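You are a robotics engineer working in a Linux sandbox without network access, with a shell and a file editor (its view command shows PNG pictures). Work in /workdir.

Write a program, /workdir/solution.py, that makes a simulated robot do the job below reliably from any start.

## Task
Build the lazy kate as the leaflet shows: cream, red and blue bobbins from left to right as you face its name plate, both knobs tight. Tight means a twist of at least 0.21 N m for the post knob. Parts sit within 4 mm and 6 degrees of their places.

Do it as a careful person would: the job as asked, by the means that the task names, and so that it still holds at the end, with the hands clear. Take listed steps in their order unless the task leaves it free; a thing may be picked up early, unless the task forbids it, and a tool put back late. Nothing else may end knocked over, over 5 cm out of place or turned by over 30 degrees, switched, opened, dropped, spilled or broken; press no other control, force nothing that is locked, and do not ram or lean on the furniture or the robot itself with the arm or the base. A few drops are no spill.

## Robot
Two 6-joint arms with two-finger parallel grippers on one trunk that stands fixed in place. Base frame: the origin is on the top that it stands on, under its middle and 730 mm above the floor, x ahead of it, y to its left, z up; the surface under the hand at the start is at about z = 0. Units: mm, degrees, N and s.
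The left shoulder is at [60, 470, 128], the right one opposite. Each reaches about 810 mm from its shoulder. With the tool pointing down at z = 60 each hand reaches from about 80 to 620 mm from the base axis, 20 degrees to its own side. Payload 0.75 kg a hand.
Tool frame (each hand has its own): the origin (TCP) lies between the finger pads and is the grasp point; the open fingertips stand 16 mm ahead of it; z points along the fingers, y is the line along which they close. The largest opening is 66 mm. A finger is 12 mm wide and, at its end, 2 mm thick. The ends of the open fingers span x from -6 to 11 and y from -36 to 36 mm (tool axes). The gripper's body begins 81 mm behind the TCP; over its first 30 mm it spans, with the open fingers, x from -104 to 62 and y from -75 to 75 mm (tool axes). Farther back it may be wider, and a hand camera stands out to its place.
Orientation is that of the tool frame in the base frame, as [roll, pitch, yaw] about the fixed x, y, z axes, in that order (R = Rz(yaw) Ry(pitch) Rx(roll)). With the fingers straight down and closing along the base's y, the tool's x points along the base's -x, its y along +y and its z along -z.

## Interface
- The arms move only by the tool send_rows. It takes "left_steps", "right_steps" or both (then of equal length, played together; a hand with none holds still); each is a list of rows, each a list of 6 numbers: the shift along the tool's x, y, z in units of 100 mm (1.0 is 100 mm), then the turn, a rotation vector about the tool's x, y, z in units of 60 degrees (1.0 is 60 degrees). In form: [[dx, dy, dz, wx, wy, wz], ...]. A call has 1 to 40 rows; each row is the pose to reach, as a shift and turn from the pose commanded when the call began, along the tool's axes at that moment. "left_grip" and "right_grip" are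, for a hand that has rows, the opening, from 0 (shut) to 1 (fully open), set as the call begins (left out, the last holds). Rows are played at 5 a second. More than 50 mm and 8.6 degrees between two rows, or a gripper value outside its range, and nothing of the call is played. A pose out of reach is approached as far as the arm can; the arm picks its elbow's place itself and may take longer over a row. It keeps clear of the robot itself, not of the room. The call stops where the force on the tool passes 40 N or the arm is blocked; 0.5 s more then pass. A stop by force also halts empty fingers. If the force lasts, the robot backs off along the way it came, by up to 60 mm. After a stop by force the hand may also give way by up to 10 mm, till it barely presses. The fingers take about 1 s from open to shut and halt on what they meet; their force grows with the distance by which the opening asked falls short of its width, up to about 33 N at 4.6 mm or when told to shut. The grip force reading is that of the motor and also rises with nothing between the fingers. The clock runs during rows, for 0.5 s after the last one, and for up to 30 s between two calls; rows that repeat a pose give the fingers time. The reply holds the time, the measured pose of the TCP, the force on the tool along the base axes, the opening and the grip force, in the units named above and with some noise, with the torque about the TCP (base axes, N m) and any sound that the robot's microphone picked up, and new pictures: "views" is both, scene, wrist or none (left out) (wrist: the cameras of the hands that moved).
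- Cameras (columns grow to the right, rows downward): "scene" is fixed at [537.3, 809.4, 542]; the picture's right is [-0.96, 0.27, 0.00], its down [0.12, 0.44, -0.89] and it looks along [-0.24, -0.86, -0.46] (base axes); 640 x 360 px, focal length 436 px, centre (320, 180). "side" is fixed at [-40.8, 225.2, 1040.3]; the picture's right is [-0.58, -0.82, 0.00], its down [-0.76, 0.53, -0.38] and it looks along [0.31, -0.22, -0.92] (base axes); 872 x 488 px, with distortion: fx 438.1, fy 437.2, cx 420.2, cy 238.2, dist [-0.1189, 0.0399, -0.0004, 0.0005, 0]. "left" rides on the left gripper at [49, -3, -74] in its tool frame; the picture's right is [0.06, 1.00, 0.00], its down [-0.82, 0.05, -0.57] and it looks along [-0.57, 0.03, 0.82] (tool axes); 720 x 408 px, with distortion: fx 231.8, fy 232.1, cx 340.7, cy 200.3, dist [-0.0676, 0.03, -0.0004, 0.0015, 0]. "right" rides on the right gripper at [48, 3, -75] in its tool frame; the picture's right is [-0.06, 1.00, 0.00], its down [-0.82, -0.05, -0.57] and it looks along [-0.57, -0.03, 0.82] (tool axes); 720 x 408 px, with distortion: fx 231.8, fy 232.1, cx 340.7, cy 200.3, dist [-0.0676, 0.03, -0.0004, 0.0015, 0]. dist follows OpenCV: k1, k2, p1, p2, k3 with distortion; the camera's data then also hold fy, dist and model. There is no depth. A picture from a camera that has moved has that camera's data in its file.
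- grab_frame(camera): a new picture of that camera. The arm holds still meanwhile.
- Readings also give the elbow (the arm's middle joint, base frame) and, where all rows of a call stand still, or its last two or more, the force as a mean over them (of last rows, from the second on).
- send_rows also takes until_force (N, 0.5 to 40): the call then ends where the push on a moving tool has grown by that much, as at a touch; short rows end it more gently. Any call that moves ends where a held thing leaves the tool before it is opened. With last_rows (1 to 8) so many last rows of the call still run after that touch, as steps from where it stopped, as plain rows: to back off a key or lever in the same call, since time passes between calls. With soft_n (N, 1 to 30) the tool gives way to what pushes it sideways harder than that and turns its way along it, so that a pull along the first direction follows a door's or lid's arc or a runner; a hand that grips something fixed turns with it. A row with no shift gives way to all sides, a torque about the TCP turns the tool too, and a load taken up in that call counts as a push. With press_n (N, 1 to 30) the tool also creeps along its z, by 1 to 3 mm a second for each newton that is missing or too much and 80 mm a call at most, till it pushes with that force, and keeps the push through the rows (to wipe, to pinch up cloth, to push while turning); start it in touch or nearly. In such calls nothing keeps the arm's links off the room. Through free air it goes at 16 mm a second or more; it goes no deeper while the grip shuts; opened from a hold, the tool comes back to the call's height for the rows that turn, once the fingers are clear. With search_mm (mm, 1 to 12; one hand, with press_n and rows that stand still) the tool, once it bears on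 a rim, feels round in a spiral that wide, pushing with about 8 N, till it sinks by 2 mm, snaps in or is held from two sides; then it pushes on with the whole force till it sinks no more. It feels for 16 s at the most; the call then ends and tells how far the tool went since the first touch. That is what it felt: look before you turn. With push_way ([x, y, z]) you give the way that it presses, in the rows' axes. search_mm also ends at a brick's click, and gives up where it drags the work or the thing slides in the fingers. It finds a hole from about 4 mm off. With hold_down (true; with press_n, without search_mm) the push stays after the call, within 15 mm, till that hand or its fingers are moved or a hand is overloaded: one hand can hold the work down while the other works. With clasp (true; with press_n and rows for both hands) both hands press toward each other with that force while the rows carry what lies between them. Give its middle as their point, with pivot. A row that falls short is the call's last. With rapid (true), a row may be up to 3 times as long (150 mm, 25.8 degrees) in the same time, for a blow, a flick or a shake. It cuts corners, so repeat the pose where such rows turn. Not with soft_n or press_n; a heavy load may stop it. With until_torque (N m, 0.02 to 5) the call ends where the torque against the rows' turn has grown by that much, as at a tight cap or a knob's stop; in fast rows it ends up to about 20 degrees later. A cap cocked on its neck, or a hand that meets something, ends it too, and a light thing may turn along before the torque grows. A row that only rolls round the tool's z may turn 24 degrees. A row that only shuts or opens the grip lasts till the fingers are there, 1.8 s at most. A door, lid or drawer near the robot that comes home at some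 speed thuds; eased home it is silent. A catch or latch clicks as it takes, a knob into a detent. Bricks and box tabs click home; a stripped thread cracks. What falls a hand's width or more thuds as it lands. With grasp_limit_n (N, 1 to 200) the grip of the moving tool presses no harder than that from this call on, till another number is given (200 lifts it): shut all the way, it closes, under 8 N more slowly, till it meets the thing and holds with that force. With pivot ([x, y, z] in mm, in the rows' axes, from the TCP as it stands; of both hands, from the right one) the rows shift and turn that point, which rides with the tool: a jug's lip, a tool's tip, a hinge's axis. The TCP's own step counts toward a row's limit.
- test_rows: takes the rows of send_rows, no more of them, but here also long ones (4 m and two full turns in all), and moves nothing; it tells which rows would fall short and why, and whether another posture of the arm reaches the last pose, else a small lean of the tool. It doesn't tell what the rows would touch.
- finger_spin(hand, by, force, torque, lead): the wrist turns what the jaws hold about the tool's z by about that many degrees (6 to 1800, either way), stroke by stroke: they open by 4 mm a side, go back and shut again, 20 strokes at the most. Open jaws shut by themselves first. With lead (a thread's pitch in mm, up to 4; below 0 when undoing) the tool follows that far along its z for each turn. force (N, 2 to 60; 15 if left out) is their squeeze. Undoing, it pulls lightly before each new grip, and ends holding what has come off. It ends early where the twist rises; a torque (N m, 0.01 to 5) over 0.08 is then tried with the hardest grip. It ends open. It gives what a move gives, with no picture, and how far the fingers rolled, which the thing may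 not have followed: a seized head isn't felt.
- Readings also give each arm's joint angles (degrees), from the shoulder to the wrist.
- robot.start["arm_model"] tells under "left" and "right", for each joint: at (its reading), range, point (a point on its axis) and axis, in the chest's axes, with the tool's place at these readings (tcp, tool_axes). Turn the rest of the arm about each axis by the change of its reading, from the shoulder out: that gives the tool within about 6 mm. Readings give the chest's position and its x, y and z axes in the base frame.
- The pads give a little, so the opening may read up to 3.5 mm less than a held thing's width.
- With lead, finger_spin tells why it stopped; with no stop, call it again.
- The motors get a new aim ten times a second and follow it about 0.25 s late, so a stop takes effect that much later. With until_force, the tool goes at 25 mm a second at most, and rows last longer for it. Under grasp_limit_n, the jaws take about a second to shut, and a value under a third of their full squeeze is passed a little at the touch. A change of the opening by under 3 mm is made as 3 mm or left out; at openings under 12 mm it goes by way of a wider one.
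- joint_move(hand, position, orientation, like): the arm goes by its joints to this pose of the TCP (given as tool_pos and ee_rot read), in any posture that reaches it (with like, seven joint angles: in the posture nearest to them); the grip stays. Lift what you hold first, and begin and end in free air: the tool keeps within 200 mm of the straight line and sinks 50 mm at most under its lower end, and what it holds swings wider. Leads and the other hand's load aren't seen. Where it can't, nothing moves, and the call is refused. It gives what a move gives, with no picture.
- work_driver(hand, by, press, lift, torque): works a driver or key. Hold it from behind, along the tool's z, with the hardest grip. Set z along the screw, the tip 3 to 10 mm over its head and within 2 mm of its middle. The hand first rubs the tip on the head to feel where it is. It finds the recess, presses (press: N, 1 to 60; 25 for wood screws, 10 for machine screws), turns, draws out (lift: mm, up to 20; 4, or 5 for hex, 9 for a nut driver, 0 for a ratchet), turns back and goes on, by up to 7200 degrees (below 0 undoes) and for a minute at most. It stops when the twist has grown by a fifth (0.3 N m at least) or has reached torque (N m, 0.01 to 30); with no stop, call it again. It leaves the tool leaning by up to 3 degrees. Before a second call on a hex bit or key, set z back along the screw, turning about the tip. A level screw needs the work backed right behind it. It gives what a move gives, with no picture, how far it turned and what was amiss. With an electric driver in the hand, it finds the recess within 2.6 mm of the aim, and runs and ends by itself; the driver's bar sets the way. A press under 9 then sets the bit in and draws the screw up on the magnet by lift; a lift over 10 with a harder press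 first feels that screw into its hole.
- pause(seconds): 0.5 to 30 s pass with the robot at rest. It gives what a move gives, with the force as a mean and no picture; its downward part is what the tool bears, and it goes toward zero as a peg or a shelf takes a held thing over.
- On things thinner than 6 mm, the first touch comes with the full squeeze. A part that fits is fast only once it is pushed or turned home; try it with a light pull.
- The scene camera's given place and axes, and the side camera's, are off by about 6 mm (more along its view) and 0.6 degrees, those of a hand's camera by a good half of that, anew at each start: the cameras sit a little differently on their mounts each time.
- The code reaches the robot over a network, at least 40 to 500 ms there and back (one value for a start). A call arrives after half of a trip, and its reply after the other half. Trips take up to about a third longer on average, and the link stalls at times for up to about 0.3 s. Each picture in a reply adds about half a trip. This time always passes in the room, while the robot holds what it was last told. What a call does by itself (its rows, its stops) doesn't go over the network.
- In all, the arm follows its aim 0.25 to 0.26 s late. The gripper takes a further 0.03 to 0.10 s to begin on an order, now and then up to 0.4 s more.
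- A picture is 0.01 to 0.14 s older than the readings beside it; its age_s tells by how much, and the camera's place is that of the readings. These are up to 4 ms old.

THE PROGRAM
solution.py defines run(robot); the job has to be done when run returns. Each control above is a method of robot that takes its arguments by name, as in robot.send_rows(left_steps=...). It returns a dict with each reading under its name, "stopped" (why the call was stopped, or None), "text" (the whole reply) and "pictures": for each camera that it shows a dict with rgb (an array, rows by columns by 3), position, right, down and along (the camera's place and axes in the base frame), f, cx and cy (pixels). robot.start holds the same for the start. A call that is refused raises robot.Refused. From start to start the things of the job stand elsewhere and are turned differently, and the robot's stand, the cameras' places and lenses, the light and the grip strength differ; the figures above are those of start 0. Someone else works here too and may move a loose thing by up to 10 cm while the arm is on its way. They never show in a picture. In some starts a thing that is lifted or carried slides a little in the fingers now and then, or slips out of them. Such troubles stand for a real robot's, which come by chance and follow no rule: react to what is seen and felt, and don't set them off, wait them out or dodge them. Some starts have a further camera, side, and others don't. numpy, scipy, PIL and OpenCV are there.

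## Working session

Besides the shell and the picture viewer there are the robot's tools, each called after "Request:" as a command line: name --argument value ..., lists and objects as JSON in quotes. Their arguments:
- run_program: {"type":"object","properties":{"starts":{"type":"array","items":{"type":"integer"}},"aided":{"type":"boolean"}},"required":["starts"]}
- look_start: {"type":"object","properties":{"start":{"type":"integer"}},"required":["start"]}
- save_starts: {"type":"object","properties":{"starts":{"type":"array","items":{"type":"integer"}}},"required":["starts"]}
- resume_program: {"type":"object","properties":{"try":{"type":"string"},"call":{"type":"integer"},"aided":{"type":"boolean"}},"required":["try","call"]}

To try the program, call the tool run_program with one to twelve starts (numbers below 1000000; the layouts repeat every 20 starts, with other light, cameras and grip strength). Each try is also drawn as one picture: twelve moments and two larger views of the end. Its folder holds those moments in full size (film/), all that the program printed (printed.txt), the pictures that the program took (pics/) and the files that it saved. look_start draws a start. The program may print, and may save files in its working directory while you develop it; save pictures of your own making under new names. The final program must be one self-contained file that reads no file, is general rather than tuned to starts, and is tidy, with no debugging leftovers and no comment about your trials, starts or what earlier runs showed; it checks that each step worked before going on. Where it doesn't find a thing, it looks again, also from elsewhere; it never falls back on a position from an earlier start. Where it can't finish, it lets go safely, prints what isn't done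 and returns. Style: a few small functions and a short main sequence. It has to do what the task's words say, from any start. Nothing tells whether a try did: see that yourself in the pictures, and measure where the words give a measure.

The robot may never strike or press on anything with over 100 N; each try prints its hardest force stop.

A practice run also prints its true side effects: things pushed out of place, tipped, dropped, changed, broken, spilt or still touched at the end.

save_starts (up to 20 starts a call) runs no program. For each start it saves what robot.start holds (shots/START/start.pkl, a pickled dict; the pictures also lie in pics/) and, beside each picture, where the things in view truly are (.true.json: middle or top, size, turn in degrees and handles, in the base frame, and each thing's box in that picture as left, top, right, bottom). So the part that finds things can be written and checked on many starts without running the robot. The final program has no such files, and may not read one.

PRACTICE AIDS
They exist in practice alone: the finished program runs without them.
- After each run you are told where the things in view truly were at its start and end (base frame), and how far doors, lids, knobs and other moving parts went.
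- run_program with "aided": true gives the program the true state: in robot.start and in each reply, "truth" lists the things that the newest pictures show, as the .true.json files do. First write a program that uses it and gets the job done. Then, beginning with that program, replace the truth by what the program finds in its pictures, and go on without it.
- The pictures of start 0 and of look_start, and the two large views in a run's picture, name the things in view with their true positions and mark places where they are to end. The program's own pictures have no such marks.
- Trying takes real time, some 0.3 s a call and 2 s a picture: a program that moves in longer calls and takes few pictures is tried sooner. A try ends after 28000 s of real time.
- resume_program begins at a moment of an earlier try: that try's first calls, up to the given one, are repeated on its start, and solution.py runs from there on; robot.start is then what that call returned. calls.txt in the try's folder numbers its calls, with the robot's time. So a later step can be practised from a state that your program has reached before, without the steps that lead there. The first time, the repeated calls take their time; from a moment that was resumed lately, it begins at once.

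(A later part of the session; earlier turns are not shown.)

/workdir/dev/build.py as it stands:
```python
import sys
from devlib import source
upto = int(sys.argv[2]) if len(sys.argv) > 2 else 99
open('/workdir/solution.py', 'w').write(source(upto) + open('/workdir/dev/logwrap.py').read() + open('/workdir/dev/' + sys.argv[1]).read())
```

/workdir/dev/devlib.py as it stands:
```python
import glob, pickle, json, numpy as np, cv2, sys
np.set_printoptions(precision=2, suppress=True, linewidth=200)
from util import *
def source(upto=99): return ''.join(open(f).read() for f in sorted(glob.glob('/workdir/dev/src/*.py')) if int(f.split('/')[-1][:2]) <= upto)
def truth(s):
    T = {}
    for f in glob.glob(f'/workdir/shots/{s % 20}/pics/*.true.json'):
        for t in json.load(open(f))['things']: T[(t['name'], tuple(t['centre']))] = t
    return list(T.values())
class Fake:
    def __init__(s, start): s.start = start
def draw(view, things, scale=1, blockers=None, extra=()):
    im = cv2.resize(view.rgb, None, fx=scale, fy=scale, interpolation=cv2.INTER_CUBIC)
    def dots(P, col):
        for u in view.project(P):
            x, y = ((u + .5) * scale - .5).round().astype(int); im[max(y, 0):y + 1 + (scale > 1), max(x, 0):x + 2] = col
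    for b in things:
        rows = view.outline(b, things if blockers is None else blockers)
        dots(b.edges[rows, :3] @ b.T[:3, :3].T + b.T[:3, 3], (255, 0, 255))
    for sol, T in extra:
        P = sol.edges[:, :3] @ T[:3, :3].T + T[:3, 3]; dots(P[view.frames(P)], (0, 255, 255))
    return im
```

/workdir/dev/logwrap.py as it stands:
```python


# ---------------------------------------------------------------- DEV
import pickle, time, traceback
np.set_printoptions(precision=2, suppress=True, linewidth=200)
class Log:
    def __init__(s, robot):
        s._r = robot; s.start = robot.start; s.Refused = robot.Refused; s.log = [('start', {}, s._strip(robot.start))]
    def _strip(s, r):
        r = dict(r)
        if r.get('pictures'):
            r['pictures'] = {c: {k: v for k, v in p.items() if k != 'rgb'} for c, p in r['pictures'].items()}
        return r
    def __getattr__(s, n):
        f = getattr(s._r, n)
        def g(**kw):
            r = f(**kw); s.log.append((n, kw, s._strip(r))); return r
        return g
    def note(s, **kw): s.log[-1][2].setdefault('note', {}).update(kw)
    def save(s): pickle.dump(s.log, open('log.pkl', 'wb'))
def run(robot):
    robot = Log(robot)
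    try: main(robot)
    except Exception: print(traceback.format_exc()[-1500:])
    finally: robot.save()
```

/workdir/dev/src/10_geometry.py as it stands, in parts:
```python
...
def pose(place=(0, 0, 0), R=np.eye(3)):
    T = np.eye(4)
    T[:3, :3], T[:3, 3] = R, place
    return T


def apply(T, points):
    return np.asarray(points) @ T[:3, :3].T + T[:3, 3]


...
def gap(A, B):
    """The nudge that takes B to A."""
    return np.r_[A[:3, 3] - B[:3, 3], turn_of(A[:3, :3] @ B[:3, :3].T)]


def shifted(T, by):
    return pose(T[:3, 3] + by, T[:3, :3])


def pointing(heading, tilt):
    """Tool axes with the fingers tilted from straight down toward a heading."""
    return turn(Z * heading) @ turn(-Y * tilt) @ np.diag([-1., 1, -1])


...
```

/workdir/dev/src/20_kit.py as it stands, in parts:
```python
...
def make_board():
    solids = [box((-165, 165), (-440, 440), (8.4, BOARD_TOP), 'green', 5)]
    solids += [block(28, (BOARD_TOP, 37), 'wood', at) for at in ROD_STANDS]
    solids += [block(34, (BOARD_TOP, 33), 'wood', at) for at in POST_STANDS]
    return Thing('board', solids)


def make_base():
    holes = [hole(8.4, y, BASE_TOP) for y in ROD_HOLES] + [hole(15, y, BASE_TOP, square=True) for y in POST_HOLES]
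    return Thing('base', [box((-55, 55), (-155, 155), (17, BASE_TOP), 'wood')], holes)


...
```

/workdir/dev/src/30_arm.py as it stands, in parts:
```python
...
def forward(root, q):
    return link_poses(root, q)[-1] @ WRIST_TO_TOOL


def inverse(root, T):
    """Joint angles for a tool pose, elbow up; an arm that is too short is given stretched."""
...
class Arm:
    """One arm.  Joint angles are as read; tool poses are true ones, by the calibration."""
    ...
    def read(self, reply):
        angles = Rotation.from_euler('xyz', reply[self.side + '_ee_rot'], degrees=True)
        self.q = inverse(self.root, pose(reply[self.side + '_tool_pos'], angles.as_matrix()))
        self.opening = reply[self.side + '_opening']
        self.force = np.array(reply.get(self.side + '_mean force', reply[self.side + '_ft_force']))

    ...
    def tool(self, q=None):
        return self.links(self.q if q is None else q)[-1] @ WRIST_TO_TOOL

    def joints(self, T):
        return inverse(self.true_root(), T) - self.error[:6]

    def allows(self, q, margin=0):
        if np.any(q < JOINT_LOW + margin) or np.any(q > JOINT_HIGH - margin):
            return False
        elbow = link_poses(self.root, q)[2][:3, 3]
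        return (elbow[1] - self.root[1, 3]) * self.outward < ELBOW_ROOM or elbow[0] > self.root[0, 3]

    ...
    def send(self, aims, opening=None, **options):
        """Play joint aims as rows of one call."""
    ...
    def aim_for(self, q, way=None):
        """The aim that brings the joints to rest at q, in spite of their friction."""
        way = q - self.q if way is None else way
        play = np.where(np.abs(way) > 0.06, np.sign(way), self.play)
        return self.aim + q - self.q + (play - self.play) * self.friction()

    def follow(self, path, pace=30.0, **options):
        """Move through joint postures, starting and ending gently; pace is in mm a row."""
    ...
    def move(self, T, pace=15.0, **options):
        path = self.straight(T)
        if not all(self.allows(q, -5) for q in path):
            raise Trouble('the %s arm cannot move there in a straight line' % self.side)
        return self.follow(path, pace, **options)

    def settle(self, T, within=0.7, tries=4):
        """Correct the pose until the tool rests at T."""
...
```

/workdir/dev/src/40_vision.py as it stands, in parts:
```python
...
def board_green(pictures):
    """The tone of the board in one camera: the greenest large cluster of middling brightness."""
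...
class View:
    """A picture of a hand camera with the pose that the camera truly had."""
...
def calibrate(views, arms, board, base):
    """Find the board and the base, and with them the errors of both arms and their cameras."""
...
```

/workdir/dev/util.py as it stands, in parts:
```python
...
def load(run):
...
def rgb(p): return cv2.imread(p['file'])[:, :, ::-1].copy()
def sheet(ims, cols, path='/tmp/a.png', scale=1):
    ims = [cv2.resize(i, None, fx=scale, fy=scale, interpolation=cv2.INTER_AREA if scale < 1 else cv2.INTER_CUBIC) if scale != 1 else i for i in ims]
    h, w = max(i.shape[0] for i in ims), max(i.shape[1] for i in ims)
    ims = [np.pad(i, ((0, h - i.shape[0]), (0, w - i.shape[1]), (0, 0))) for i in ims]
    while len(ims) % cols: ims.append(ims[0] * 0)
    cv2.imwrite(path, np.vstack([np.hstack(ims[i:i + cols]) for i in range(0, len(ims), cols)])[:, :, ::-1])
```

Request:
run_program --starts '[1,6,12,13]'

```text
start 1: the program ran to its end; ended at 62 s after 24 calls; force stops 0; side effects: none; picture: runs/005_start1/film.png
truly, at the start (base frame, mm): steel rod middle [395.0, -205.0, 86.0], turned -90.0 degrees; brake whorl middle [254.0, -312.0, 14.0], turned -101.0 degrees; cream yarn bobbin middle [288.0, 343.0, 55.0], turned 101.0 degrees; steel rod middle [395.0, -265.0, 86.0], turned -90.0 degrees; brake whorl middle [400.0, -414.0, 14.0], turned 13.0 degrees; red yarn bobbin middle [471.0, 298.0, 55.0], turned 79.0 degrees; steel rod middle [395.0, -325.0, 86.0], turned -90.0 degrees; brake whorl middle [482.0, -298.0, 14.0], turned 84.0 degrees; blue yarn bobbin middle [329.0, 529.0, 27.0], turned -10.0 degrees; post middle [225.0, 250.0, 91.0], turned -90.0 degrees; post middle [225.0, -210.0, 91.0],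 turned -90.0 degrees; top rail middle [459.0, 96.0, 16.0], turned 84.0 degrees; post knob middle [196.0, 350.0, 18.0], turned 100.0 degrees; post knob middle [159.0, -198.0, 13.0], turned 95.0 degrees; lazy kate base middle [305.0, 20.0, 26.0], turned -90.0 degrees; lazy kate kit board middle [335.0, 20.0, 19.0], turned -90.0 degrees
truly, at the end (base frame, mm): steel rod middle [395.0, -205.0, 86.0], turned -90.0 degrees; brake whorl middle [254.0, -312.0, 14.0], turned -101.0 degrees; cream yarn bobbin middle [288.0, 343.0, 55.0], turned 101.0 degrees; steel rod middle [395.0, -265.0, 86.0], turned -90.0 degrees; brake whorl middle [400.0, -414.0, 14.0], turned 13.0 degrees; red yarn bobbin middle [471.0, 298.0, 55.0], turned 79.0 degrees; steel rod middle [395.0, -325.0, 86.0], turned -90.0 degrees; brake whorl middle [482.0, -298.0, 14.0], turned 84.0 degrees; blue yarn bobbin middle [329.0, 529.0, 27.0], turned -10.0 degrees; post middle [225.0, 250.0, 91.0], turned -90.0 degrees; post middle [225.0, -210.0, 91.0], turned -90.0 degrees; top rail middle [459.0, 96.0, 16.0], turned 84.0 degrees; post knob middle [196.0, 350.0, 18.0], turned 100.0 degrees; post knob middle [159.0, -198.0, 13.0], turned 95.0 degrees; lazy kate base middle [305.0, 20.0, 26.0], turned -90.0 degrees; lazy kate kit board middle [335.0, 20.0, 19.0], turned -90.0 degrees

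start 6: the program ran to its end; ended at 63 s after 24 calls; force stops 0; side effects: none; picture: runs/005_start6/film.png
truly, at the start (base frame, mm): steel rod middle [395.0, -155.0, 86.0], turned -90.0 degrees; brake whorl middle [319.0, -359.0, 14.0], turned 139.0 degrees; cream yarn bobbin middle [328.0, 384.0, 55.0], turned -174.0 degrees; steel rod middle [395.0, -215.0, 86.0], turned -90.0 degrees; brake whorl middle [166.0, 10.0, 12.0], turned 83.0 degrees; red yarn bobbin middle [445.0, 319.0, 55.0], turned 80.0 degrees; steel rod middle [395.0, -275.0, 86.0], turned -90.0 degrees; brake whorl middle [454.0, -275.0, 14.0], turned -42.0 degrees; blue yarn bobbin middle [364.0, 486.0, 55.0], turned 0.0 degrees; post middle [225.0, 300.0, 91.0], turned -90.0 degrees; post middle [225.0, -160.0, 91.0], turned -90.0 degrees; top rail middle [506.0, -72.0, 14.0], turned -90.0 degrees; post knob middle [196.0, 358.0, 18.0], turned -143.0 degrees; post knob middle [346.0, -228.0, 18.0], turned -88.0 degrees; lazy kate base middle [305.0, 70.0, 26.0], turned -90.0 degrees; lazy kate kit board middle [335.0, 70.0, 19.0], turned -90.0 degrees
truly, at the end (base frame, mm): steel rod middle [395.0, -155.0, 86.0], turned -90.0 degrees; brake whorl middle [319.0, -359.0, 14.0], turned 139.0 degrees; cream yarn bobbin middle [328.0, 384.0, 55.0], turned -174.0 degrees; steel rod middle [395.0, -215.0, 86.0], turned -90.0 degrees; brake whorl middle [166.0, 10.0, 12.0], turned 83.0 degrees; red yarn bobbin middle [445.0, 319.0, 55.0], turned 80.0 degrees; steel rod middle [395.0, -275.0, 86.0], turned -90.0 degrees; brake whorl middle [454.0, -275.0, 14.0], turned -42.0 degrees; blue yarn bobbin middle [364.0, 486.0, 55.0], turned 0.0 degrees; post middle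 [225.0, 300.0, 91.0], turned -90.0 degrees; post middle [225.0, -160.0, 91.0], turned -90.0 degrees; top rail middle [506.0, -72.0, 14.0], turned -90.0 degrees; post knob middle [196.0, 358.0, 18.0], turned -143.0 degrees; post knob middle [346.0, -228.0, 18.0], turned -88.0 degrees; lazy kate base middle [305.0, 70.0, 26.0], turned -90.0 degrees; lazy kate kit board middle [335.0, 70.0, 19.0], turned -90.0 degrees

start 12: the program ran to its end; ended at 65 s after 24 calls; force stops 0; side effects: none; picture: runs/005_start12/film.png
truly, at the start (base frame, mm): steel rod middle [395.0, -305.0, 86.0], turned -90.0 degrees; brake whorl middle [396.0, -260.0, 14.0], turned -71.0 degrees; cream yarn bobbin middle [231.0, 269.0, 55.0], turned -19.0 degrees; steel rod middle [395.0, -365.0, 86.0], turned -90.0 degrees; brake whorl middle [344.0, -325.0, 14.0], turned 41.0 degrees; red yarn bobbin middle [419.0, 198.0, 55.0], turned -148.0 degrees; steel rod middle [395.0, -425.0, 86.0], turned -90.0 degrees; brake whorl middle [271.0, -524.0, 13.0], turned -145.0 degrees; blue yarn bobbin middle [348.0, 306.0, 55.0], turned 95.0 degrees; post middle [225.0, 150.0, 91.0], turned -90.0 degrees; post middle [225.0, -310.0, 91.0], turned -90.0 degrees; top rail middle [467.0, -222.0, 16.0], turned 82.0 degrees; post knob middle [157.0, 325.0, 11.0], turned 4.0 degrees; post knob middle [249.0, -353.0, 18.0], turned -157.0 degrees; lazy kate base middle [305.0, -80.0, 26.0], turned -90.0 degrees; lazy kate kit board middle [335.0, -80.0, 19.0], turned -90.0 degrees
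truly, at the end (base frame, mm): steel rod middle [395.0, -305.0, 86.0], turned -90.0 degrees; brake whorl middle [396.0, -260.0, 14.0], turned -71.0 degrees; cream yarn bobbin middle [231.0, 269.0, 55.0], turned -19.0 degrees; steel rod middle [395.0, -365.0, 86.0], turned -90.0 degrees; brake whorl middle [344.0, -325.0, 14.0], turned 41.0 degrees; red yarn bobbin middle [419.0, 198.0, 55.0], turned -148.0 degrees; steel rod middle [395.0, -425.0, 86.0], turned -90.0 degrees; brake whorl middle [271.0, -524.0, 13.0], turned -145.0 degrees; blue yarn bobbin middle [348.0, 306.0, 55.0], turned 95.0 degrees; post middle [225.0, 150.0, 91.0], turned -90.0 degrees; post middle [225.0, -310.0, 91.0], turned -90.0 degrees; top rail middle [467.0, -222.0, 16.0], turned 82.0 degrees; post knob middle [157.0, 325.0, 11.0], turned 4.0 degrees; post knob middle [249.0, -353.0, 18.0], turned -157.0 degrees; lazy kate base middle [305.0, -80.0, 26.0], turned -90.0 degrees; lazy kate kit board middle [335.0, -80.0, 19.0], turned -90.0 degrees

start 13: the program ran to its end; ended at 70 s after 24 calls; force stops 0; side effects: none; picture: runs/005_start13/film.png
truly, at the start (base frame, mm): steel rod middle [395.0, -205.0, 86.0], turned -90.0 degrees; brake whorl middle [490.0, -67.0, 14.0], turned 111.0 degrees; cream yarn bobbin middle [327.0, 305.0, 55.0], turned -157.0 degrees; steel rod middle [395.0, -265.0, 86.0], turned -90.0 degrees; brake whorl middle [182.0, -19.0, 14.0], turned 167.0 degrees; red yarn bobbin middle [414.0, 214.0, 55.0], turned 179.0 degrees; steel rod middle [395.0, -325.0, 86.0], turned -90.0 degrees; brake whorl middle [493.0, -330.0, 14.0], turned 24.0 degrees; blue yarn bobbin middle [457.0, 334.0, 55.0], turned -73.0 degrees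; post middle [225.0, 250.0, 91.0], turned -90.0 degrees; post middle [225.0, -210.0, 91.0], turned -90.0 degrees; top rail middle [416.0, -13.0, 20.0], turned 98.0 degrees; post knob middle [282.0, 418.0, 18.0], turned 160.0 degrees; post knob middle [134.0, -107.0, 9.0], turned 88.0 degrees; lazy kate base middle [305.0, 20.0, 26.0], turned -90.0 degrees; lazy kate kit board middle [335.0, 20.0, 19.0], turned -90.0 degrees
truly, at the end (base frame, mm): steel rod middle [395.0, -205.0, 86.0], turned -90.0 degrees; brake whorl middle [490.0, -67.0, 14.0], turned 111.0 degrees; cream yarn bobbin middle [327.0, 305.0, 55.0], turned -157.0 degrees; steel rod middle [395.0, -265.0, 86.0], turned -90.0 degrees; brake whorl middle [182.0, -19.0, 14.0], turned 167.0 degrees; red yarn bobbin middle [414.0, 214.0, 55.0], turned 179.0 degrees; steel rod middle [395.0, -325.0, 86.0], turned -90.0 degrees; brake whorl middle [493.0, -330.0, 14.0], turned 24.0 degrees; blue yarn bobbin middle [457.0, 334.0, 55.0], turned -73.0 degrees; post middle [225.0, 250.0, 91.0], turned -90.0 degrees; post middle [225.0, -210.0, 91.0], turned -90.0 degrees; top rail middle [416.0, -13.0, 20.0], turned 98.0 degrees; post knob middle [282.0, 418.0, 18.0], turned 160.0 degrees; post knob middle [134.0, -107.0, 9.0], turned 88.0 degrees; lazy kate base middle [305.0, 20.0, 26.0], turned -90.0 degrees; lazy kate kit board middle [335.0, 20.0, 19.0], turned -90.0 degrees
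```

```bash
cd /workdir/dev; cat > t2.py <<'EOF'
from devlib import *
import time
exec(source(40))
def survey_of(run):
    L = load(run); robot = Fake(L[0][2]); arms = [Arm(robot, s) for s in ('left', 'right')]; views = []
    for a in arms:
        R = [r for n, kw, r in L[1:] if a.side in (r.get('pictures') or {})][:9]
        pics = [dict(r['pictures'][a.side], rgb=rgb(r['pictures'][a.side])) for r in R]
        a.green = board_green(pics)
        for r, p in zip(R, pics): a.read(r); views.append(View(a, p))
    return L, arms, views
if __name__ == '__main__':
  for run in sys.argv[1:]:
    L, arms, views = survey_of(run)
    board, base = make_board(), make_base(); t = time.time()
    print(run, calibrate(views, arms, board, base), time.time() - t, board.T[:3, 3], gap(base.T, board.T))
    for a in arms: print(a.error)
    print(np.std([v.slack for v in views], 0))
  for n, kw, r in L[1:]:
    if 'note' in r:
        a = arms[0] if 'left_steps' in kw else arms[1]; a.read(r); print(a.q - r['note']['goal'])
  sheet([draw(v, [board, base]) for v in views[:9]], 3, scale=0.7)
  sheet([draw(v, [board, base]) for v in views[9:]], 3, '/tmp/b.png', scale=0.7)
EOF
python3 t2.py 005_start1 005_start6 005_start13 005_start12
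```

```text
005_start1 0.8434016074669433 3.2438390254974365 [337.59  18.56   0.  ] [-30.     0.53  -0.     0.     0.    -0.  ]
[-2.06 -0.77 -0.31  4.4  -2.91 -1.32 -3.04 -2.3  -0.28  0.74  0.64  0.46 -2.3   4.94 -0.12 -0.06  0.26]
[-0.83  0.41 -0.35  0.2   2.31 -2.15  2.93  2.44  1.34  0.09  0.01  5.25  1.97  6.13  0.05 -0.15  0.39]
[0.26 0.28 0.23 0.02 0.03 0.03]
005_start6 0.769100169779287 3.3208391666412354 [337.39  68.12   0.  ] [-29.87   0.41  -0.     0.    -0.    -0.  ]
[ 0.31 -0.15 -0.01 -1.64 -1.06 -0.79  0.07  1.01  0.65  0.04  0.09  1.76  1.03 -2.78  0.1   0.08  0.21]
[-0.03 -0.03 -0.16 -0.15 -0.26  0.07  0.07 -0.28 -0.67 -0.15 -0.09 -1.55 -2.83 -4.12 -0.   -0.2  -0.13]
[0.16 0.17 0.2  0.02 0.02 0.02]
005_start13 0.8299927553730982 3.3086047172546387 [332.8   17.85   0.  ] [-29.99   0.34  -0.    -0.    -0.    -0.02]
[ 0.76 -0.01 -0.37 -2.45  1.51  2.81  1.27  0.81  0.67 -0.34  0.35  1.37 -3.51  5.65 -0.18  0.31 -0.02]
[ 0.43 -0.02  0.17 -1.36 -0.03 -4.34 -0.96 -0.54  0.36  0.04  0.    2.27 -0.54 -6.81  0.12  0.01  0.02]
[0.24 0.17 0.12 0.02 0.02 0.01]
005_start12 0.7853893497457853 3.2817766666412354 [345.41 -80.15   0.  ] [-30.03   0.16  -0.    -0.     0.    -0.03]
[ 0.21  0.13 -0.55  0.01 -1.56 -3.    0.91 -1.98 -0.9   0.02 -0.02  2.08 -2.29  1.12 -0.24  0.39 -0.06]
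[ 0.73 -0.03 -0.35 -2.1  -3.51  0.1  -1.23  1.84 -0.01  0.04  0.38 -1.69  2.93  0.86 -0.12  0.23 -0.68]
[0.17 0.13 0.18 0.02 0.02 0.02]
[-0.05 -0.44  0.31  0.36 -0.37 -0.03]
[ 0.25  0.4  -0.18 -0.59  0.36  0.13]
[-0.42 -0.22  0.1   0.06 -0.1  -0.46]
[-0.35  0.09 -0.08  0.28  0.04 -0.21]
[-0.07 -0.05 -0.1   0.68 -0.08  0.19]
[ 0.08  0.12  0.25 -0.14 -0.23 -0.1 ]
[ 0.3  -0.11 -0.13 -0.37  0.27  0.19]
[-0.18  0.14 -0.1  -0.3   0.32  0.2 ]
[ 0.23 -0.28  0.12  0.25 -0.42  0.24]
[ 0.23 -0.21 -0.23  0.14 -0.09  0.24]
[-0.13  0.18  0.22  0.15  0.21 -0.31]
[ 0.17  0.04 -0.26 -0.29  0.37  0.54]
[-0.05  0.24 -0.16  0.    0.16  0.06]
[ 0.21 -0.03  0.16 -0.54 -0.22 -0.32]
[-0.05  0.34  0.08  0.23 -0.08  0.25]
[-0.04 -0.38  0.19  0.1  -0.1  -0.03]
[ 0.08  0.05  0.02 -0.1   0.01  0.28]
[-0.17 -0.4  -0.54  0.23  0.12 -0.05]
```

View /tmp/b.png

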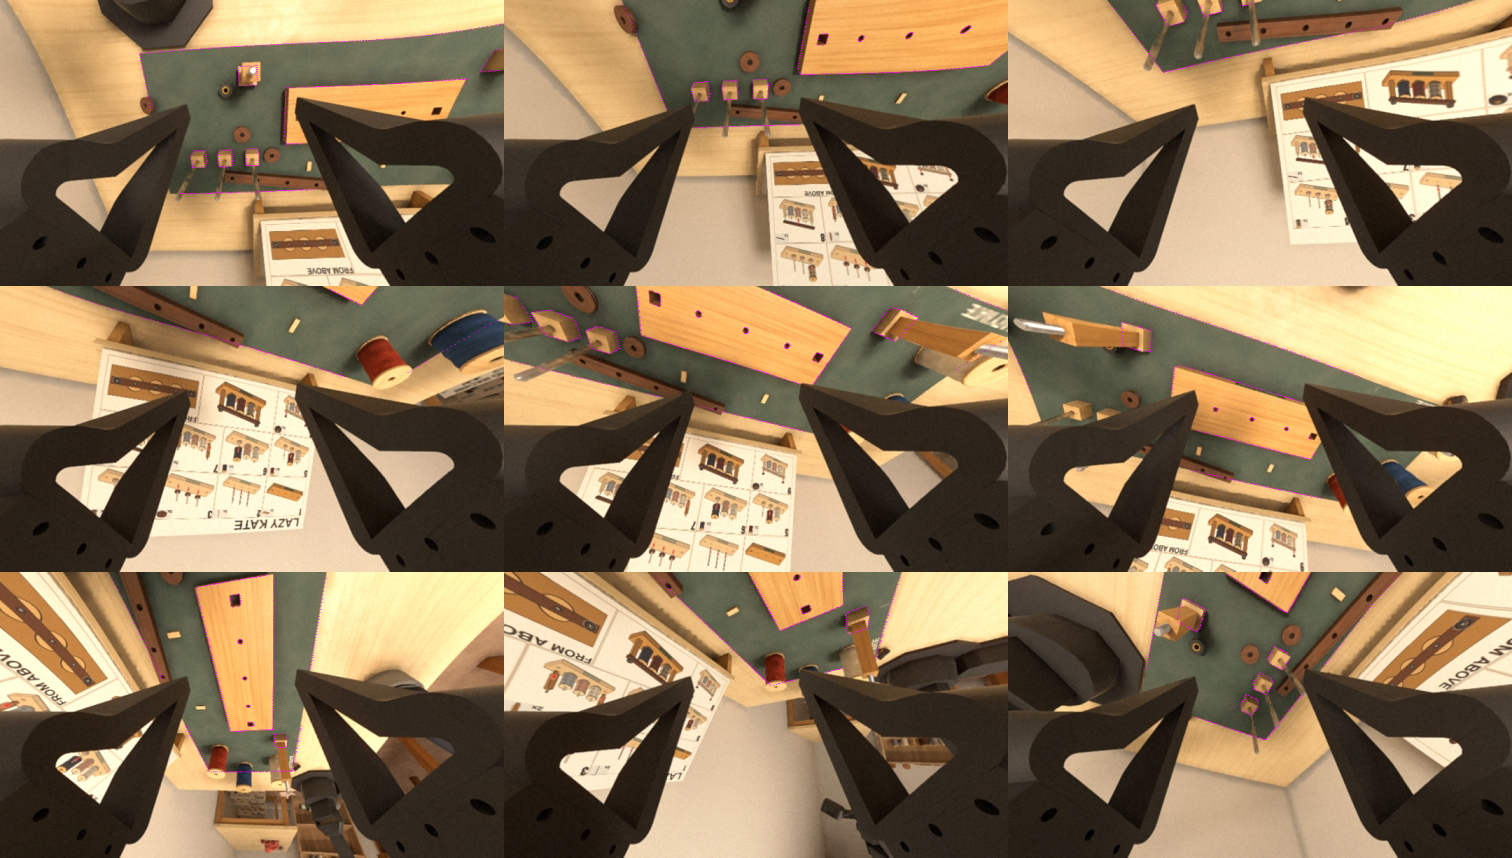

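```bash
cd /workdir/dev; cat > common.py <<'EOF'
SURVEY = [(260,330,270,0,-20),(330,360,260,0,-8),(390,300,260,-20,0),(370,160,250,20,0),(290,120,240,20,-15),(220,180,250,40,-12),(290,200,250,85,5),(300,300,250,-60,0)]
def spot(arm, x, y, z, h, t): return pose((x, y * arm.outward, z), pointing(-h * arm.outward, t))
def survey(robot):
    arms = [Arm(robot, s) for s in ('left', 'right')]; views = []
    for a in arms: a.follow([a.joints(spot(a, 250, 330, 290, 0, 0))])
    for a in arms:
        shots = []
        for s in SURVEY:
            q = a.joints(spot(a, *s))
            if not a.allows(q): print('no', s, q); continue
            shots.append(a.follow([q], views='wrist'))
        a.green = board_green([r['pictures'][a.side] for r in shots])
        for r in shots: a.read(r); views.append(View(a, r['pictures'][a.side]))
        a.follow([a.joints(spot(a, 250, 330, 290, 0, 0))])
    board, base = make_board(), make_base()
    print('support', calibrate(views, arms, board, base), board.T[:3, 3])
    robot.note(errors=[a.error for a in arms], board=board.T, base=base.T, greens=[a.green for a in arms])
    return arms, views, board, base
def snap(a, tag=''):
    r = a.robot.grab_frame(camera=a.side); a.robot.note(tag=tag); return r
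EOF
cat common.py > e3.py; cat >> e3.py <<'EOF'
def main(robot):
    (L, R), views, board, base = survey(robot)
    rng = np.random.default_rng(0)
    B = base.T[:3, 3]
    # settle tests
    T0 = pose(B + (0, 0, 200), pointing(55, 40))
    R.follow([R.joints(T0)])
    for k in range(10):
        T = shifted(T0, rng.normal(0, 2.5, 3)); out = []
        for i in range(4):
            R.send([R.aim_for(R.joints(T))] * 2); robot.note(goal=R.joints(T), aim=R.aim)
            m = gap(T, R.tool()); out.append(norm(m[:3]))
        print('settle', np.array(out), m)
    # look at the right gripper from the left hand
    for h, t in ((0, 0), (90, 0), (90, 45)):
        R.follow([R.joints(pose(B + (0, -60, 200), pointing(h, t)))])
        L.follow([L.joints(pose(B + (0, 230, 270), pointing(-90, 70)))], views='wrist')
    L.follow([L.joints(spot(L, 250, 330, 290, 0, 0))])
    # press on the base
    T = pose(B + (0, -36, 42 + 18 + 30), pointing(50, 40))
    R.follow([R.joints(shifted(T, Z * 100))], opening=0); R.move(T); R.settle(T)
    R.move(shifted(T, -Z * 27), pace=5)
    A0 = forward(R.root, R.aim)
    for d in (3, 6, 9, 12, 16, 20, 25, 30, 20, 10, 0, -10):
        r = R.send([inverse(R.root, shifted(A0, -Z * d))] * 3); robot.note(aim=R.aim)
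        print('press', d, R.tool()[:3, 3] - B, R.force, r['stopped'])
        if r['stopped']: break
    R.move(shifted(T, Z * 130), opening=66)
    # rod
    at = apply(board.T, (60, -225, 0))
    G = pose(at + Z * 135, pointing(10, 40)); G = G @ pose((-4, 0, -4))
    R.follow([R.joints(shifted(G, Z * 90))]); R.move(G @ pose(-Z * 40), opening=30); R.move(G, pace=8); R.settle(G); snap(R, 'rod open')
    r = R.send([R.aim] * 6, opening=0, views='wrist'); print(r['text'][:600])
    R.move(shifted(G, Z * 40), pace=6, views='wrist'); print(R.force, R.opening)
    R.move(shifted(G, Z * 90))
    H = pose(B + (0, 0, 135 - 9 + 42 + 12), pointing(55, 40)) @ pose((-4, 0, -4))
    R.follow([R.joints(shifted(H, Z * 40))]); R.move(H); R.settle(H); snap(R, 'rod over hole')
    L.follow([L.joints(pose(B + (0, 110, 130), pointing(-90, 40)))], views='wrist')
    R.move(shifted(H, -Z * 10), pace=3); R.settle(shifted(H, -Z * 10)); snap(R); snap(L)
    for d in (16, 24, 32, 40):
        r = R.move(shifted(H, -Z * d), pace=3); print('insert', d, gap(R.tool(), H), R.force, r['stopped'])
    snap(R); snap(L)
    R.send([R.aim] * 5, opening=30); R.move(R.tool() @ pose(-Z * 50), views='wrist'); snap(L)
    R.move(shifted(R.tool(), Z * 50)); R.follow([R.joints(spot(R, 250, 330, 290, 0, 0))], opening=66)
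    # post
    L.move(shifted(L.tool(), Z * 120))
    at = apply(board.T, (-110, 230, 0))
    G = pose(at + Z * 130, pointing(-90, 30)) @ pose((-4, 0, -4))
    L.follow([L.joints(shifted(G, Z * 100))]); L.move(G @ pose(-Z * 50), opening=45); L.move(G, pace=8); L.settle(G); snap(L, 'post open')
    L.send([L.aim] * 6, opening=0, views='wrist'); L.move(shifted(G, Z * 70), pace=6, views='wrist'); print(L.force, L.opening)
    H = pose(B + (0, 132, 130 - 11 + 42 + 12), pointing(-90, 30)) @ pose((-4, 0, -4))
    L.move(shifted(H, Z * 25)); L.move(H); L.settle(H); snap(L, 'post over hole')
    R.follow([R.joints(pose(B + (-90, 40, 200), pointing(50, 30)))]); R.move(pose(B + (-70, 60, 120), pointing(50, 45)), views='wrist')
    for d in (10, 16, 24, 32, 40):
        r = L.move(shifted(H, -Z * d), pace=3); print('insert', d, gap(L.tool(), H), L.force, r['stopped'])
    snap(L); snap(R)
    L.send([L.aim] * 5, opening=45); L.move(L.tool() @ pose(-Z * 50), views='wrist'); snap(R)
EOF
python3 build.py e3.py 40
```

```text
(no output)
```

Request:
run_program --starts '[2,13]'

```text
start 2: the program ran to its end; ended at 279 s after 156 calls; force stops 0; side effects: none; picture: runs/006_start2/film.png
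truly, at the start (base frame, mm): steel rod middle [395.0, -205.0, 86.0], turned -90.0 degrees; brake whorl middle [440.0, -261.0, 14.0], turned 174.0 degrees; cream yarn bobbin middle [290.0, 315.0, 55.0], turned -90.0 degrees; steel rod middle [395.0, -265.0, 86.0], turned -90.0 degrees; brake whorl middle [422.0, -389.0, 14.0], turned 65.0 degrees; red yarn bobbin middle [385.0, 298.0, 55.0], turned 46.0 degrees; steel rod middle [395.0, -325.0, 86.0], turned -90.0 degrees; brake whorl middle [263.0, -372.0, 14.0], turned 65.0 degrees; blue yarn bobbin middle [440.0, 405.0, 55.0], turned 83.0 degrees; post middle [225.0, 250.0, 91.0], turned -90.0 degrees; post middle [225.0, -210.0, 91.0], turned -90.0 degrees; top rail middle [430.0, 20.0, 22.0], turned -90.0 degrees; post knob middle [223.0, 398.0, 18.0], turned -114.0 degrees; post knob middle [332.0, -332.0, 18.0], turned 165.0 degrees; lazy kate base middle [305.0, 20.0, 26.0], turned -90.0 degrees; lazy kate kit board middle [335.0, 20.0, 19.0], turned -90.0 degrees
truly, at the end (base frame, mm): steel rod middle [305.0, 20.0, 93.0], turned -46.0 degrees; brake whorl middle [440.0, -261.0, 14.0], turned 174.0 degrees; cream yarn bobbin middle [290.0, 315.0, 55.0], turned -90.0 degrees; steel rod middle [395.0, -265.0, 86.0], turned -90.0 degrees; brake whorl middle [422.0, -389.0, 14.0], turned 65.0 degrees; red yarn bobbin middle [385.0, 298.0, 55.0], turned 46.0 degrees; steel rod middle [395.0, -325.0, 86.0], turned -90.0 degrees; brake whorl middle [263.0, -372.0, 14.0], turned 65.0 degrees; blue yarn bobbin middle [440.0, 405.0, 55.0], turned 83.0 degrees; post middle [305.0, 152.0, 100.0], turned -89.0 degrees; post middle [225.0, -210.0, 91.0], turned -90.0 degrees; top rail middle [430.0, 20.0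, 22.0], turned -90.0 degrees; post knob middle [223.0, 398.0, 18.0], turned -114.0 degrees; post knob middle [332.0, -332.0, 18.0], turned 165.0 degrees; lazy kate base middle [305.0, 20.0, 26.0], turned -90.0 degrees; lazy kate kit board middle [335.0, 20.0, 19.0], turned -90.0 degrees
 0.77  0.55  1.01  0.27 -0.29  0.04]
settle [2.12 0.8  1.37 1.82] [ 0.07 -0.7  -1.68 -0.14  0.17 -0.3 ]
settle [1.54 0.9  1.54 1.84] [ 1.03 -1.01  1.14 -0.03 -0.07 -0.1 ]
settle [1.79 0.45 0.95 1.43] [-1.36 -0.04 -0.45 -0.34  0.21  0.26]
settle [1.12 1.21 1.4  1.2 ] [ 0.84 -0.03  0.86  0.31 -0.04 -0.37]
settle [1.09 0.82 1.11 0.79] [ 0.04  0.45  0.65 -0.08  0.12 -0.11]
settle [2.3  1.37 0.96 2.5 ] [ 1.99 -0.01  1.51  0.43 -0.21 -0.32]
settle [2.   2.07 0.43 1.31] [ 1.09  0.58  0.46  0.19 -0.24 -0.15]
press 3 [  0.81 -36.14  62.27] [0.25 0.84 1.58] None
press 6 [  1.02 -35.37  61.39] [-0.59 -0.84  3.93] None
press 9 [  1.43 -34.31  61.3 ] [-1.18 -2.6   6.93] None
press 12 [  1.81 -33.62  61.23] [-1.92 -2.82  9.25] None
press 16 [  2.44 -32.08  61.44] [-2.55 -4.7  13.64] None
press 20 [  3.18 -31.03  61.27] [-3.2  -5.81 15.85] None
press 25 [  3.71 -29.37  61.39] [-3.95 -6.88 18.92] None
press 30 [  4.37 -27.94  61.31] [-4.83 -8.23 21.79] None
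press 20 [  4.36 -28.06  61.33] [ 2.95  3.33 14.15] None
press 10 [  2.74 -30.94  61.28] [2.27 3.33 8.37] None
press 0 [  1.1  -34.21  61.53] [1.92 3.22 3.99] None
press -10 [ -1.38 -38.36  61.37] [ 0.66  1.08 -0.81] None
time: 185.4
left_tool_pos: [248.6, 339.7, 295.8]
left_ee_rot: [177.6, 1.2, -175.3]
left_ft_force: [-0.6, -0.9, -0.9]
left_mean force: [0.26, -0.17, 0.2]
left_wrist_torque: [0.0, 0.02, 0.01]
left_opening: 66.0
left_finger_force: 0.1
left_joint angles: [36.9, -22.7, 0.0, 99.6, -2.6, 103.8, 41.0]
left_elbow: [11.9, 505.8, 428.0]
right_tool_pos: [395.0, -201.5, 142.7]
right_ee_rot: [-178.2, 41.0, -167.0]
right_ft_force: [0.0, 0.5, -0.7]
right_mean force: [-0.06, 0.19, -0.43]
right_wrist_torque: [0.0, 0.11, -0.01]
right_opening: 6.6
right_finger_force: 32.5
right_joint angles: [49.9, -1.3, 0.0, 118
[ 0.2 -0.3 -1.9] 6.6
insert 16 [  0.41  -0.64 -15.66   0.24  -0.21  -0.25] [-0.1 -0.1  0. ] None
insert 24 [  0.14   0.06 -22.51   0.17  -0.17   0.21] [ 1.5  0.7 -0.5] None
insert 32 [  0.27  -0.15 -31.9    0.03   0.17  -0.04] [ 0.  -0.4  0.7] None
insert 40 [  1.11   0.4  -37.51   0.19   0.05  -0.19] [-0.6 -1.   3. ] None
[-0.1 -0.5 -3. ] 21.0
insert 10 [-0.55 -0.51 -8.04 -0.11 -0.2  -0.15] [ 0.5 -0.6  1.3] None
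insert 16 [  0.75  -0.77 -13.77  -0.27  -0.23   0.1 ] [-1.2  1.1  3.3] None
insert 24 [  0.24  -0.5  -25.01  -0.42   0.04  -0.38] [ 0.2 -1.4  1.5] None
insert 32 [ -0.54  -0.08 -31.4    0.11  -0.17   0.09] [ 1.1 -2.2  1.8] None
insert 40 [  1.33  -1.04 -34.06  -0.67   0.03   0.8 ] [-0.2  2.5 13.4] None

start 13: the program ran to its end; ended at 303 s after 155 calls; force stops 0; side effects: none; picture: runs/006_start13/film.png
truly, at the start (base frame, mm): steel rod middle [395.0, -205.0, 86.0], turned -90.0 degrees; brake whorl middle [490.0, -67.0, 14.0], turned 111.0 degrees; cream yarn bobbin middle [327.0, 305.0, 55.0], turned -157.0 degrees; steel rod middle [395.0, -265.0, 86.0], turned -90.0 degrees; brake whorl middle [182.0, -19.0, 14.0], turned 167.0 degrees; red yarn bobbin middle [414.0, 214.0, 55.0], turned 179.0 degrees; steel rod middle [395.0, -325.0, 86.0], turned -90.0 degrees; brake whorl middle [493.0, -330.0, 14.0], turned 24.0 degrees; blue yarn bobbin middle [457.0, 334.0, 55.0], turned -73.0 degrees; post middle [225.0, 250.0, 91.0], turned -90.0 degrees; post middle [225.0, -210.0, 91.0], turned -90.0 degrees; top rail middle [416.0, -13.0, 20.0], turned 98.0 degrees; post knob middle [282.0, 418.0, 18.0], turned 160.0 degrees; post knob middle [134.0, -107.0, 9.0], turned 88.0 degrees; lazy kate base middle [305.0, 20.0, 26.0], turned -90.0 degrees; lazy kate kit board middle [335.0, 20.0, 19.0], turned -90.0 degrees
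truly, at the end (base frame, mm): steel rod middle [305.0, 20.0, 93.0], turned -46.0 degrees; brake whorl middle [490.0, -67.0, 14.0], turned 111.0 degrees; cream yarn bobbin middle [327.0, 305.0, 55.0], turned -157.0 degrees; steel rod middle [395.0, -265.0, 86.0], turned -90.0 degrees; brake whorl middle [182.0, -19.0, 14.0], turned 167.0 degrees; red yarn bobbin middle [414.0, 214.0, 55.0], turned 179.0 degrees; steel rod middle [395.0, -325.0, 86.0], turned -90.0 degrees; brake whorl middle [493.0, -330.0, 14.0], turned 24.0 degrees; blue yarn bobbin middle [457.0, 334.0, 55.0], turned -73.0 degrees; post middle [305.0, 152.0, 100.0], turned -90.0 degrees; post middle [225.0, -210.0, 91.0], turned -90.0 degrees; top rail middle [416.0, -13.0, 20.0], turned 98.0 degrees; post knob middle [282.0, 418.0, 18.0], turned 160.0 degrees; post knob middle [134.0, -107.0, 9.0], turned 88.0 degrees; lazy kate base middle [305.0, 20.0, 26.0], turned -90.0 degrees; lazy kate kit board middle [335.0, 20.0, 19.0], turned -90.0 degrees
1 1.28] [ 0.09 -0.59  1.13  0.31 -0.18 -0.08]
settle [1.74 3.53 1.81 4.86] [-1.41 -2.82 -3.7  -0.72  0.32 -0.15]
settle [4.36 1.72 3.74 3.52] [ 0.82  1.28  3.17  0.11 -0.23 -0.04]
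settle [2.2  1.28 1.1  1.72] [-0.08 -1.32 -1.09 -0.27  0.23 -0.26]
settle [1.51 1.21 2.91 0.73] [-0.34 -0.06  0.64 -0.05  0.03  0.25]
settle [1.93 1.31 2.14 1.  ] [ 0.56  0.1   0.82 -0.   -0.1  -0.31]
settle [4.72 1.61 2.05 0.96] [ 0.3  -0.52 -0.75 -0.04 -0.28  0.06]
settle [2.75 0.32 0.51 1.65] [-1.17  0.1  -1.15 -0.27  0.23 -0.06]
press 3 [ -0.96 -37.33  61.92] [-0.94 -1.06  3.56] None
press 6 [ -0.51 -36.3   61.61] [-1.61 -2.98  6.96] None
press 9 [  0.25 -35.28  61.71] [-1.63 -3.52  9.73] None
press 12 [  0.61 -33.85  61.82] [-3.4  -5.41 14.06] None
press 16 [  1.27 -32.93  61.62] [-3.15 -5.31 15.29] None
press 20 [  1.82 -31.69  61.43] [-3.36 -5.65 17.  ] None
press 25 [  2.76 -29.86  61.42] [-4.96 -7.79 20.08] None
press 30 [  3.4  -28.43  61.62] [-5.51 -9.24 23.67] None
press 20 [  3.52 -28.38  61.69] [ 1.09  1.23 14.91] None
press 10 [  2.03 -31.54  61.59] [2.5  4.68 9.18] None
press 0 [  0.49 -35.12  61.7 ] [1.11 3.04 4.94] None
press -10 [ -0.87 -38.6   61.99] [1.02 1.97 0.36] None
time: 200.2
left_tool_pos: [256.7, 331.2, 295.2]
left_ee_rot: [179.5, 4.3, -177.6]
left_ft_force: [-0.4, 0.0, -0.5]
left_mean force: [0.31, -0.19, 0.19]
left_wrist_torque: [-0.03, -0.04, 0.0]
left_opening: 65.9
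left_finger_force: 0.0
left_joint angles: [37.8, -23.0, 0.0, 100.1, -3.2, 100.0, 39.5]
left_elbow: [11.0, 508.0, 427.0]
right_tool_pos: [393.9, -207.2, 138.6]
right_ee_rot: [175.2, 38.7, -177.7]
right_ft_force: [-0.7, -0.4, -0.5]
right_mean force: [-0.91, -1.33, -0.23]
right_wrist_torque: [0.05, 0.02, 0.02]
right_opening: 6.6
right_finger_force: 33.1
right_joint angles: [48.9, -1.4, 0.0
[-0.1  1.  -2. ] 6.6
insert 16 [ -0.48  -0.76 -13.42   0.31  -0.02  -0.  ] [0.9 0.8 0.6] None
insert 24 [  0.55  -0.19 -22.78   0.3    0.1   -0.61] [-0.1  0.1  0.1] None
insert 32 [ -0.72   0.76 -32.98  -0.32  -0.27   0.34] [ 0.2 -0.3  0.7] None
insert 40 [  0.39   0.32 -37.89   0.22  -0.12  -0.04] [-0.7 -1.   2.7] None
[ 0.2 -1.1 -2. ] 21.1
insert 10 [-0.64 -0.4  -9.95  0.07 -0.21 -0.2 ] [ 0.7 -0.5  1.5] None
insert 16 [  0.97   0.23 -13.85  -0.43  -0.31   0.3 ] [-1.   2.3  5.2] None
insert 24 [  0.29  -1.62 -26.92  -0.05   0.04  -0.13] [0.3 0.4 0.1] None
insert 32 [ -0.36  -0.31 -31.61  -0.07   0.12  -0.15] [ 1.2 -1.9  1.2] None
insert 40 [  0.32  -0.86 -33.99  -0.46   0.2    0.23] [0.1 1.9 8.1] None
```

```bash
cd /workdir/dev
cat > t3.py <<'EOF'
from devlib import *
exec(source(40))
for run in ('006_start13',):
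    L = load(run); robot = Fake(L[0][2]); a = Arm(robot, 'right'); prev = None
    for n, kw, r in L[1:]:
        nt = r.get('note', {})
        if 'aim' in nt and 'goal' in nt:
            a.read(r)
            if prev: print('daim', nt['aim'] - prev[0], 'dq', a.q - prev[1], 'aim-q', nt['aim'] - a.q)
            prev = nt['aim'], a.q
P = [(i, c, p) for i, (n, kw, r) in enumerate(L) for c, p in (r.get('pictures') or {}).items() if i][16:]
print([(i, c) for i, c, p in P])
sheet([rgb(p) for i, c, p in P], 4, scale=0.6)
EOF
python3 t3.py
```

```text
daim [-0.08 -0.23 -0.8   0.22  0.63 -0.31] dq [-0.16 -0.22 -0.26  0.63  0.45 -0.57] aim-q [-0.43 -1.42 -0.23  0.62  0.13 -0.7 ]
daim [ 0.24 -0.02  0.99 -0.71 -0.42  0.56] dq [ 0.03 -0.    0.3  -0.12 -0.07  0.16] aim-q [-0.22 -1.43  0.45  0.02 -0.22 -0.3 ]
daim [ 0.05 -0.01 -0.92 -0.3  -0.05  0.1 ] dq [-0.04 -0.17 -0.14 -0.5   0.06 -0.11] aim-q [-0.13 -1.28 -0.32  0.22 -0.32 -0.09]
daim [ 0.04 -0.    1.15  0.51 -0.31  0.19] dq [ 0.03 -0.09  0.28  0.23 -0.19  0.27] aim-q [-0.12 -1.19  0.55  0.5  -0.44 -0.17]
daim [ 0.01  1.13  0.1  -0.02 -0.12 -0.38] dq [ 0.03  0.02  0.02  0.44 -0.   -0.76] aim-q [-0.15 -0.08  0.63  0.04 -0.57  0.21]
daim [-0.03  0.07  0.08 -0.76 -0.12  0.98] dq [-0.03  0.01 -0.03 -0.69  0.03  1.03] aim-q [-0.15 -0.02  0.74 -0.03 -0.72  0.17]
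daim [ 0.    0.06  0.11  0.53 -0.16 -0.64] dq [-0.01 -0.04  0.4   0.42 -0.32 -0.74] aim-q [-0.14  0.08  0.45  0.07 -0.55  0.26]
daim [-0.38  1.07 -1.95 -0.06  0.03  0.48] dq [-0.28  0.67 -1.16 -0.3  -0.03  0.91] aim-q [-0.24  0.47 -0.35  0.31 -0.48 -0.17]
daim [ 0.36  0.4   0.    0.54  0.3  -1.03] dq [-0.01  0.24  0.02  0.71 -0.05 -1.18] aim-q [ 0.13  0.63 -0.37  0.14 -0.13 -0.02]
daim [ 0.14  0.16 -0.02 -0.77  0.12  0.75] dq [ 0.16  0.35 -0.04 -0.83  0.19  0.74] aim-q [ 0.11  0.44 -0.35  0.2  -0.2  -0.01]
daim [-0.03 -1.49  0.02  0.65 -0.3  -0.59] dq [-0.02  0.09 -0.32  0.55  0.33 -0.52] aim-q [ 0.1  -1.14 -0.01  0.3  -0.83 -0.08]
daim [ 0.61 -1.52  2.54 -1.09 -0.74  1.45] dq [ 0.66 -1.65  2.35 -1.05 -1.15  1.41] aim-q [ 0.05 -1.01  0.18  0.26 -0.42 -0.04]
daim [-0.32  1.42 -1.41  0.56  1.01 -0.56] dq [-0.13  0.07 -1.11  0.73  0.99 -0.68] aim-q [-0.14  0.33 -0.12  0.1  -0.4   0.08]
daim [ 0.05  0.06  1.29 -0.76 -0.58  0.72] dq [-0.01  0.15  0.57 -0.83 -0.33  0.8 ] aim-q [-0.07  0.24  0.6   0.17 -0.66  0.01]
daim [ 0.19 -1.28 -0.87  0.67  0.04 -0.68] dq [-0.01  0.02 -0.61  0.49 -0.36 -0.59] aim-q [ 0.12 -1.07  0.35  0.35 -0.26 -0.07]
daim [ 0.46 -0.02  1.83 -0.93 -0.1   1.29] dq [ 0.52 -0.02  1.55 -0.65 -0.06  1.2 ] aim-q [ 0.06 -1.07  0.63  0.07 -0.29  0.02]
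daim [-0.31 -0.   -1.32  0.02 -0.03 -0.51] dq [-0.03 -0.04 -0.3  -0.43  0.06  0.  ] aim-q [-0.22 -1.04 -0.38  0.52 -0.38 -0.5 ]
daim [-0.04  0.03 -0.21  0.75 -0.09 -0.22] dq [-0.09 -0.06 -0.59  0.75 -0.09 -0.38] aim-q [-0.18 -0.94 -0.    0.52 -0.38 -0.34]
daim [ 0.05  1.25  1.18 -0.6  -0.    0.46] dq [ 0.01  0.01  1.02 -0.12 -0.38  0.12] aim-q [-0.14  0.3   0.15  0.04 -0.    0.01]
daim [-0.59  0.16 -2.    0.76  1.04 -1.22] dq [-0.35  0.18 -1.58  0.46  1.15 -0.87] aim-q [-0.39  0.28 -0.26  0.33 -0.11 -0.34]
daim [-0.16 -0.02  1.18 -0.   -0.71 -0.05] dq [-0.35 -0.04  0.46  0.25 -0.48 -0.42] aim-q [-0.2   0.29  0.46  0.08 -0.34  0.03]
daim [ 0.43  0.01 -0.88 -0.56  0.37  0.67] dq [ 0.3   0.08 -0.14 -0.83  0.46  0.95] aim-q [-0.07  0.22 -0.28  0.35 -0.43 -0.25]
daim [-0.35 -1.27  0.06  0.87 -0.69 -0.88] dq [-0.09 -0.03 -0.05  0.63 -0.69 -0.84] aim-q [-0.33 -1.02 -0.18  0.59 -0.43 -0.3 ]
daim [-0.16  2.14 -1.41  0.18  1.03 -0.09] dq [-0.1   0.52 -0.67  0.09  0.33  0.08] aim-q [-0.38  0.61 -0.92  0.68  0.27 -0.47]
daim [-0.06  0.33 -0.58  0.09  0.4  -0.17] dq [-0.17  0.46 -0.99  0.33  0.81 -0.57] aim-q [-0.27  0.48 -0.51  0.44 -0.13 -0.08]
daim [ 0.24 -1.42  1.21 -0.54 -0.71  0.69] dq [-0.05 -0.02  0.66 -0.36 -0.61  0.77] aim-q [ 0.02 -0.93  0.05  0.26 -0.23 -0.15]
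daim [ 0.16 -0.11 -1.05  0.42  0.5  -0.67] dq [ 0.2  -0.05 -0.17 -0.21  0.07  0.12] aim-q [-0.02 -0.98 -0.83  0.89  0.2  -0.94]
daim [-0.78 -0.65  1.34  0.84  0.01 -1.28] dq [-0.62 -0.45  0.4   1.58  0.17 -2.04] aim-q [-0.18 -1.18  0.11  0.15  0.04 -0.19]
daim [ 0.05 -0.2   0.14 -1.05 -0.3   1.05] dq [ 0.05 -0.16  0.2  -1.02 -0.01  0.8 ] aim-q [-0.18 -1.21  0.05  0.12 -0.25  0.06]
daim [-0.   -0.03 -0.8   0.58 -0.15 -0.05] dq [-0.06 -0.11 -0.13 -0.16 -0.19  0.63] aim-q [-0.13 -1.13 -0.62  0.86 -0.22 -0.61]
daim [ 0.06  1.29  0.8   0.43  0.04 -0.98] dq [-0.01  0.04  0.26  0.88 -0.14 -1.23] aim-q [-0.06  0.12 -0.08  0.41 -0.04 -0.35]
daim [ 0.44  0.37 -0.93 -1.07 -0.37  1.34] dq [ 0.34  0.1  -0.4  -0.69 -0.19  0.78] aim-q [ 0.03  0.4  -0.62  0.02 -0.22  0.21]
daim [-0.03  0.28  1.07 -0.09  0.03  0.27] dq [ 0.28  0.28  0.24 -0.73  0.    1.33] aim-q [-0.27  0.39  0.21  0.67 -0.2  -0.85]
daim [-0.54 -0.01  0.03  0.95  0.03 -1.36] dq [-0.26  0.01  0.35  0.63 -0.24 -1.24] aim-q [-0.55  0.37 -0.11  0.99  0.07 -0.97]
daim [-0.04 -0.02 -1.12  0.02  0.27  0.48] dq [-0.06  0.05 -0.62  0.37  0.56  0.09] aim-q [-0.54  0.3  -0.61  0.65 -0.23 -0.58]
daim [ 0.74 -1.95  1.59 -1.08 -0.02  0.78] dq [ 0.31 -0.54  0.82 -0.79 -0.1   0.64] aim-q [-0.12 -1.11  0.16  0.36 -0.15 -0.44]
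daim [ 0.2  -0.21 -0.03  0.01  0.08  0.13] dq [ 0.27 -0.17 -0.18 -0.14  0.39  0.12] aim-q [-0.19 -1.15  0.3   0.52 -0.46 -0.43]
daim [-0.32 -0.04  0.14  0.3  -0.61  0.01] dq [-0.11 -0.15  0.29  0.34 -0.56 -0.12] aim-q [-0.4  -1.04  0.16  0.47 -0.5  -0.3 ]
daim [ 0.03  1.29 -0.94 -0.49  0.55  0.13] dq [-0.1  -0.01 -0.05 -0.19 -0.09 -0.03] aim-q [-0.27  0.25 -0.74  0.18  0.14 -0.14]
[(66, 'left'), (68, 'left'), (70, 'left'), (99, 'right'), (100, 'right'), (101, 'right'), (109, 'right'), (111, 'left'), (117, 'right'), (118, 'left'), (123, 'right'), (124, 'left'), (126, 'right'), (127, 'left'), (137, 'left'), (138, 'left'), (139, 'left'), (143, 'left'), (145, 'right'), (151, 'left'), (152, 'right'), (154, 'left'), (155, 'right')]
```

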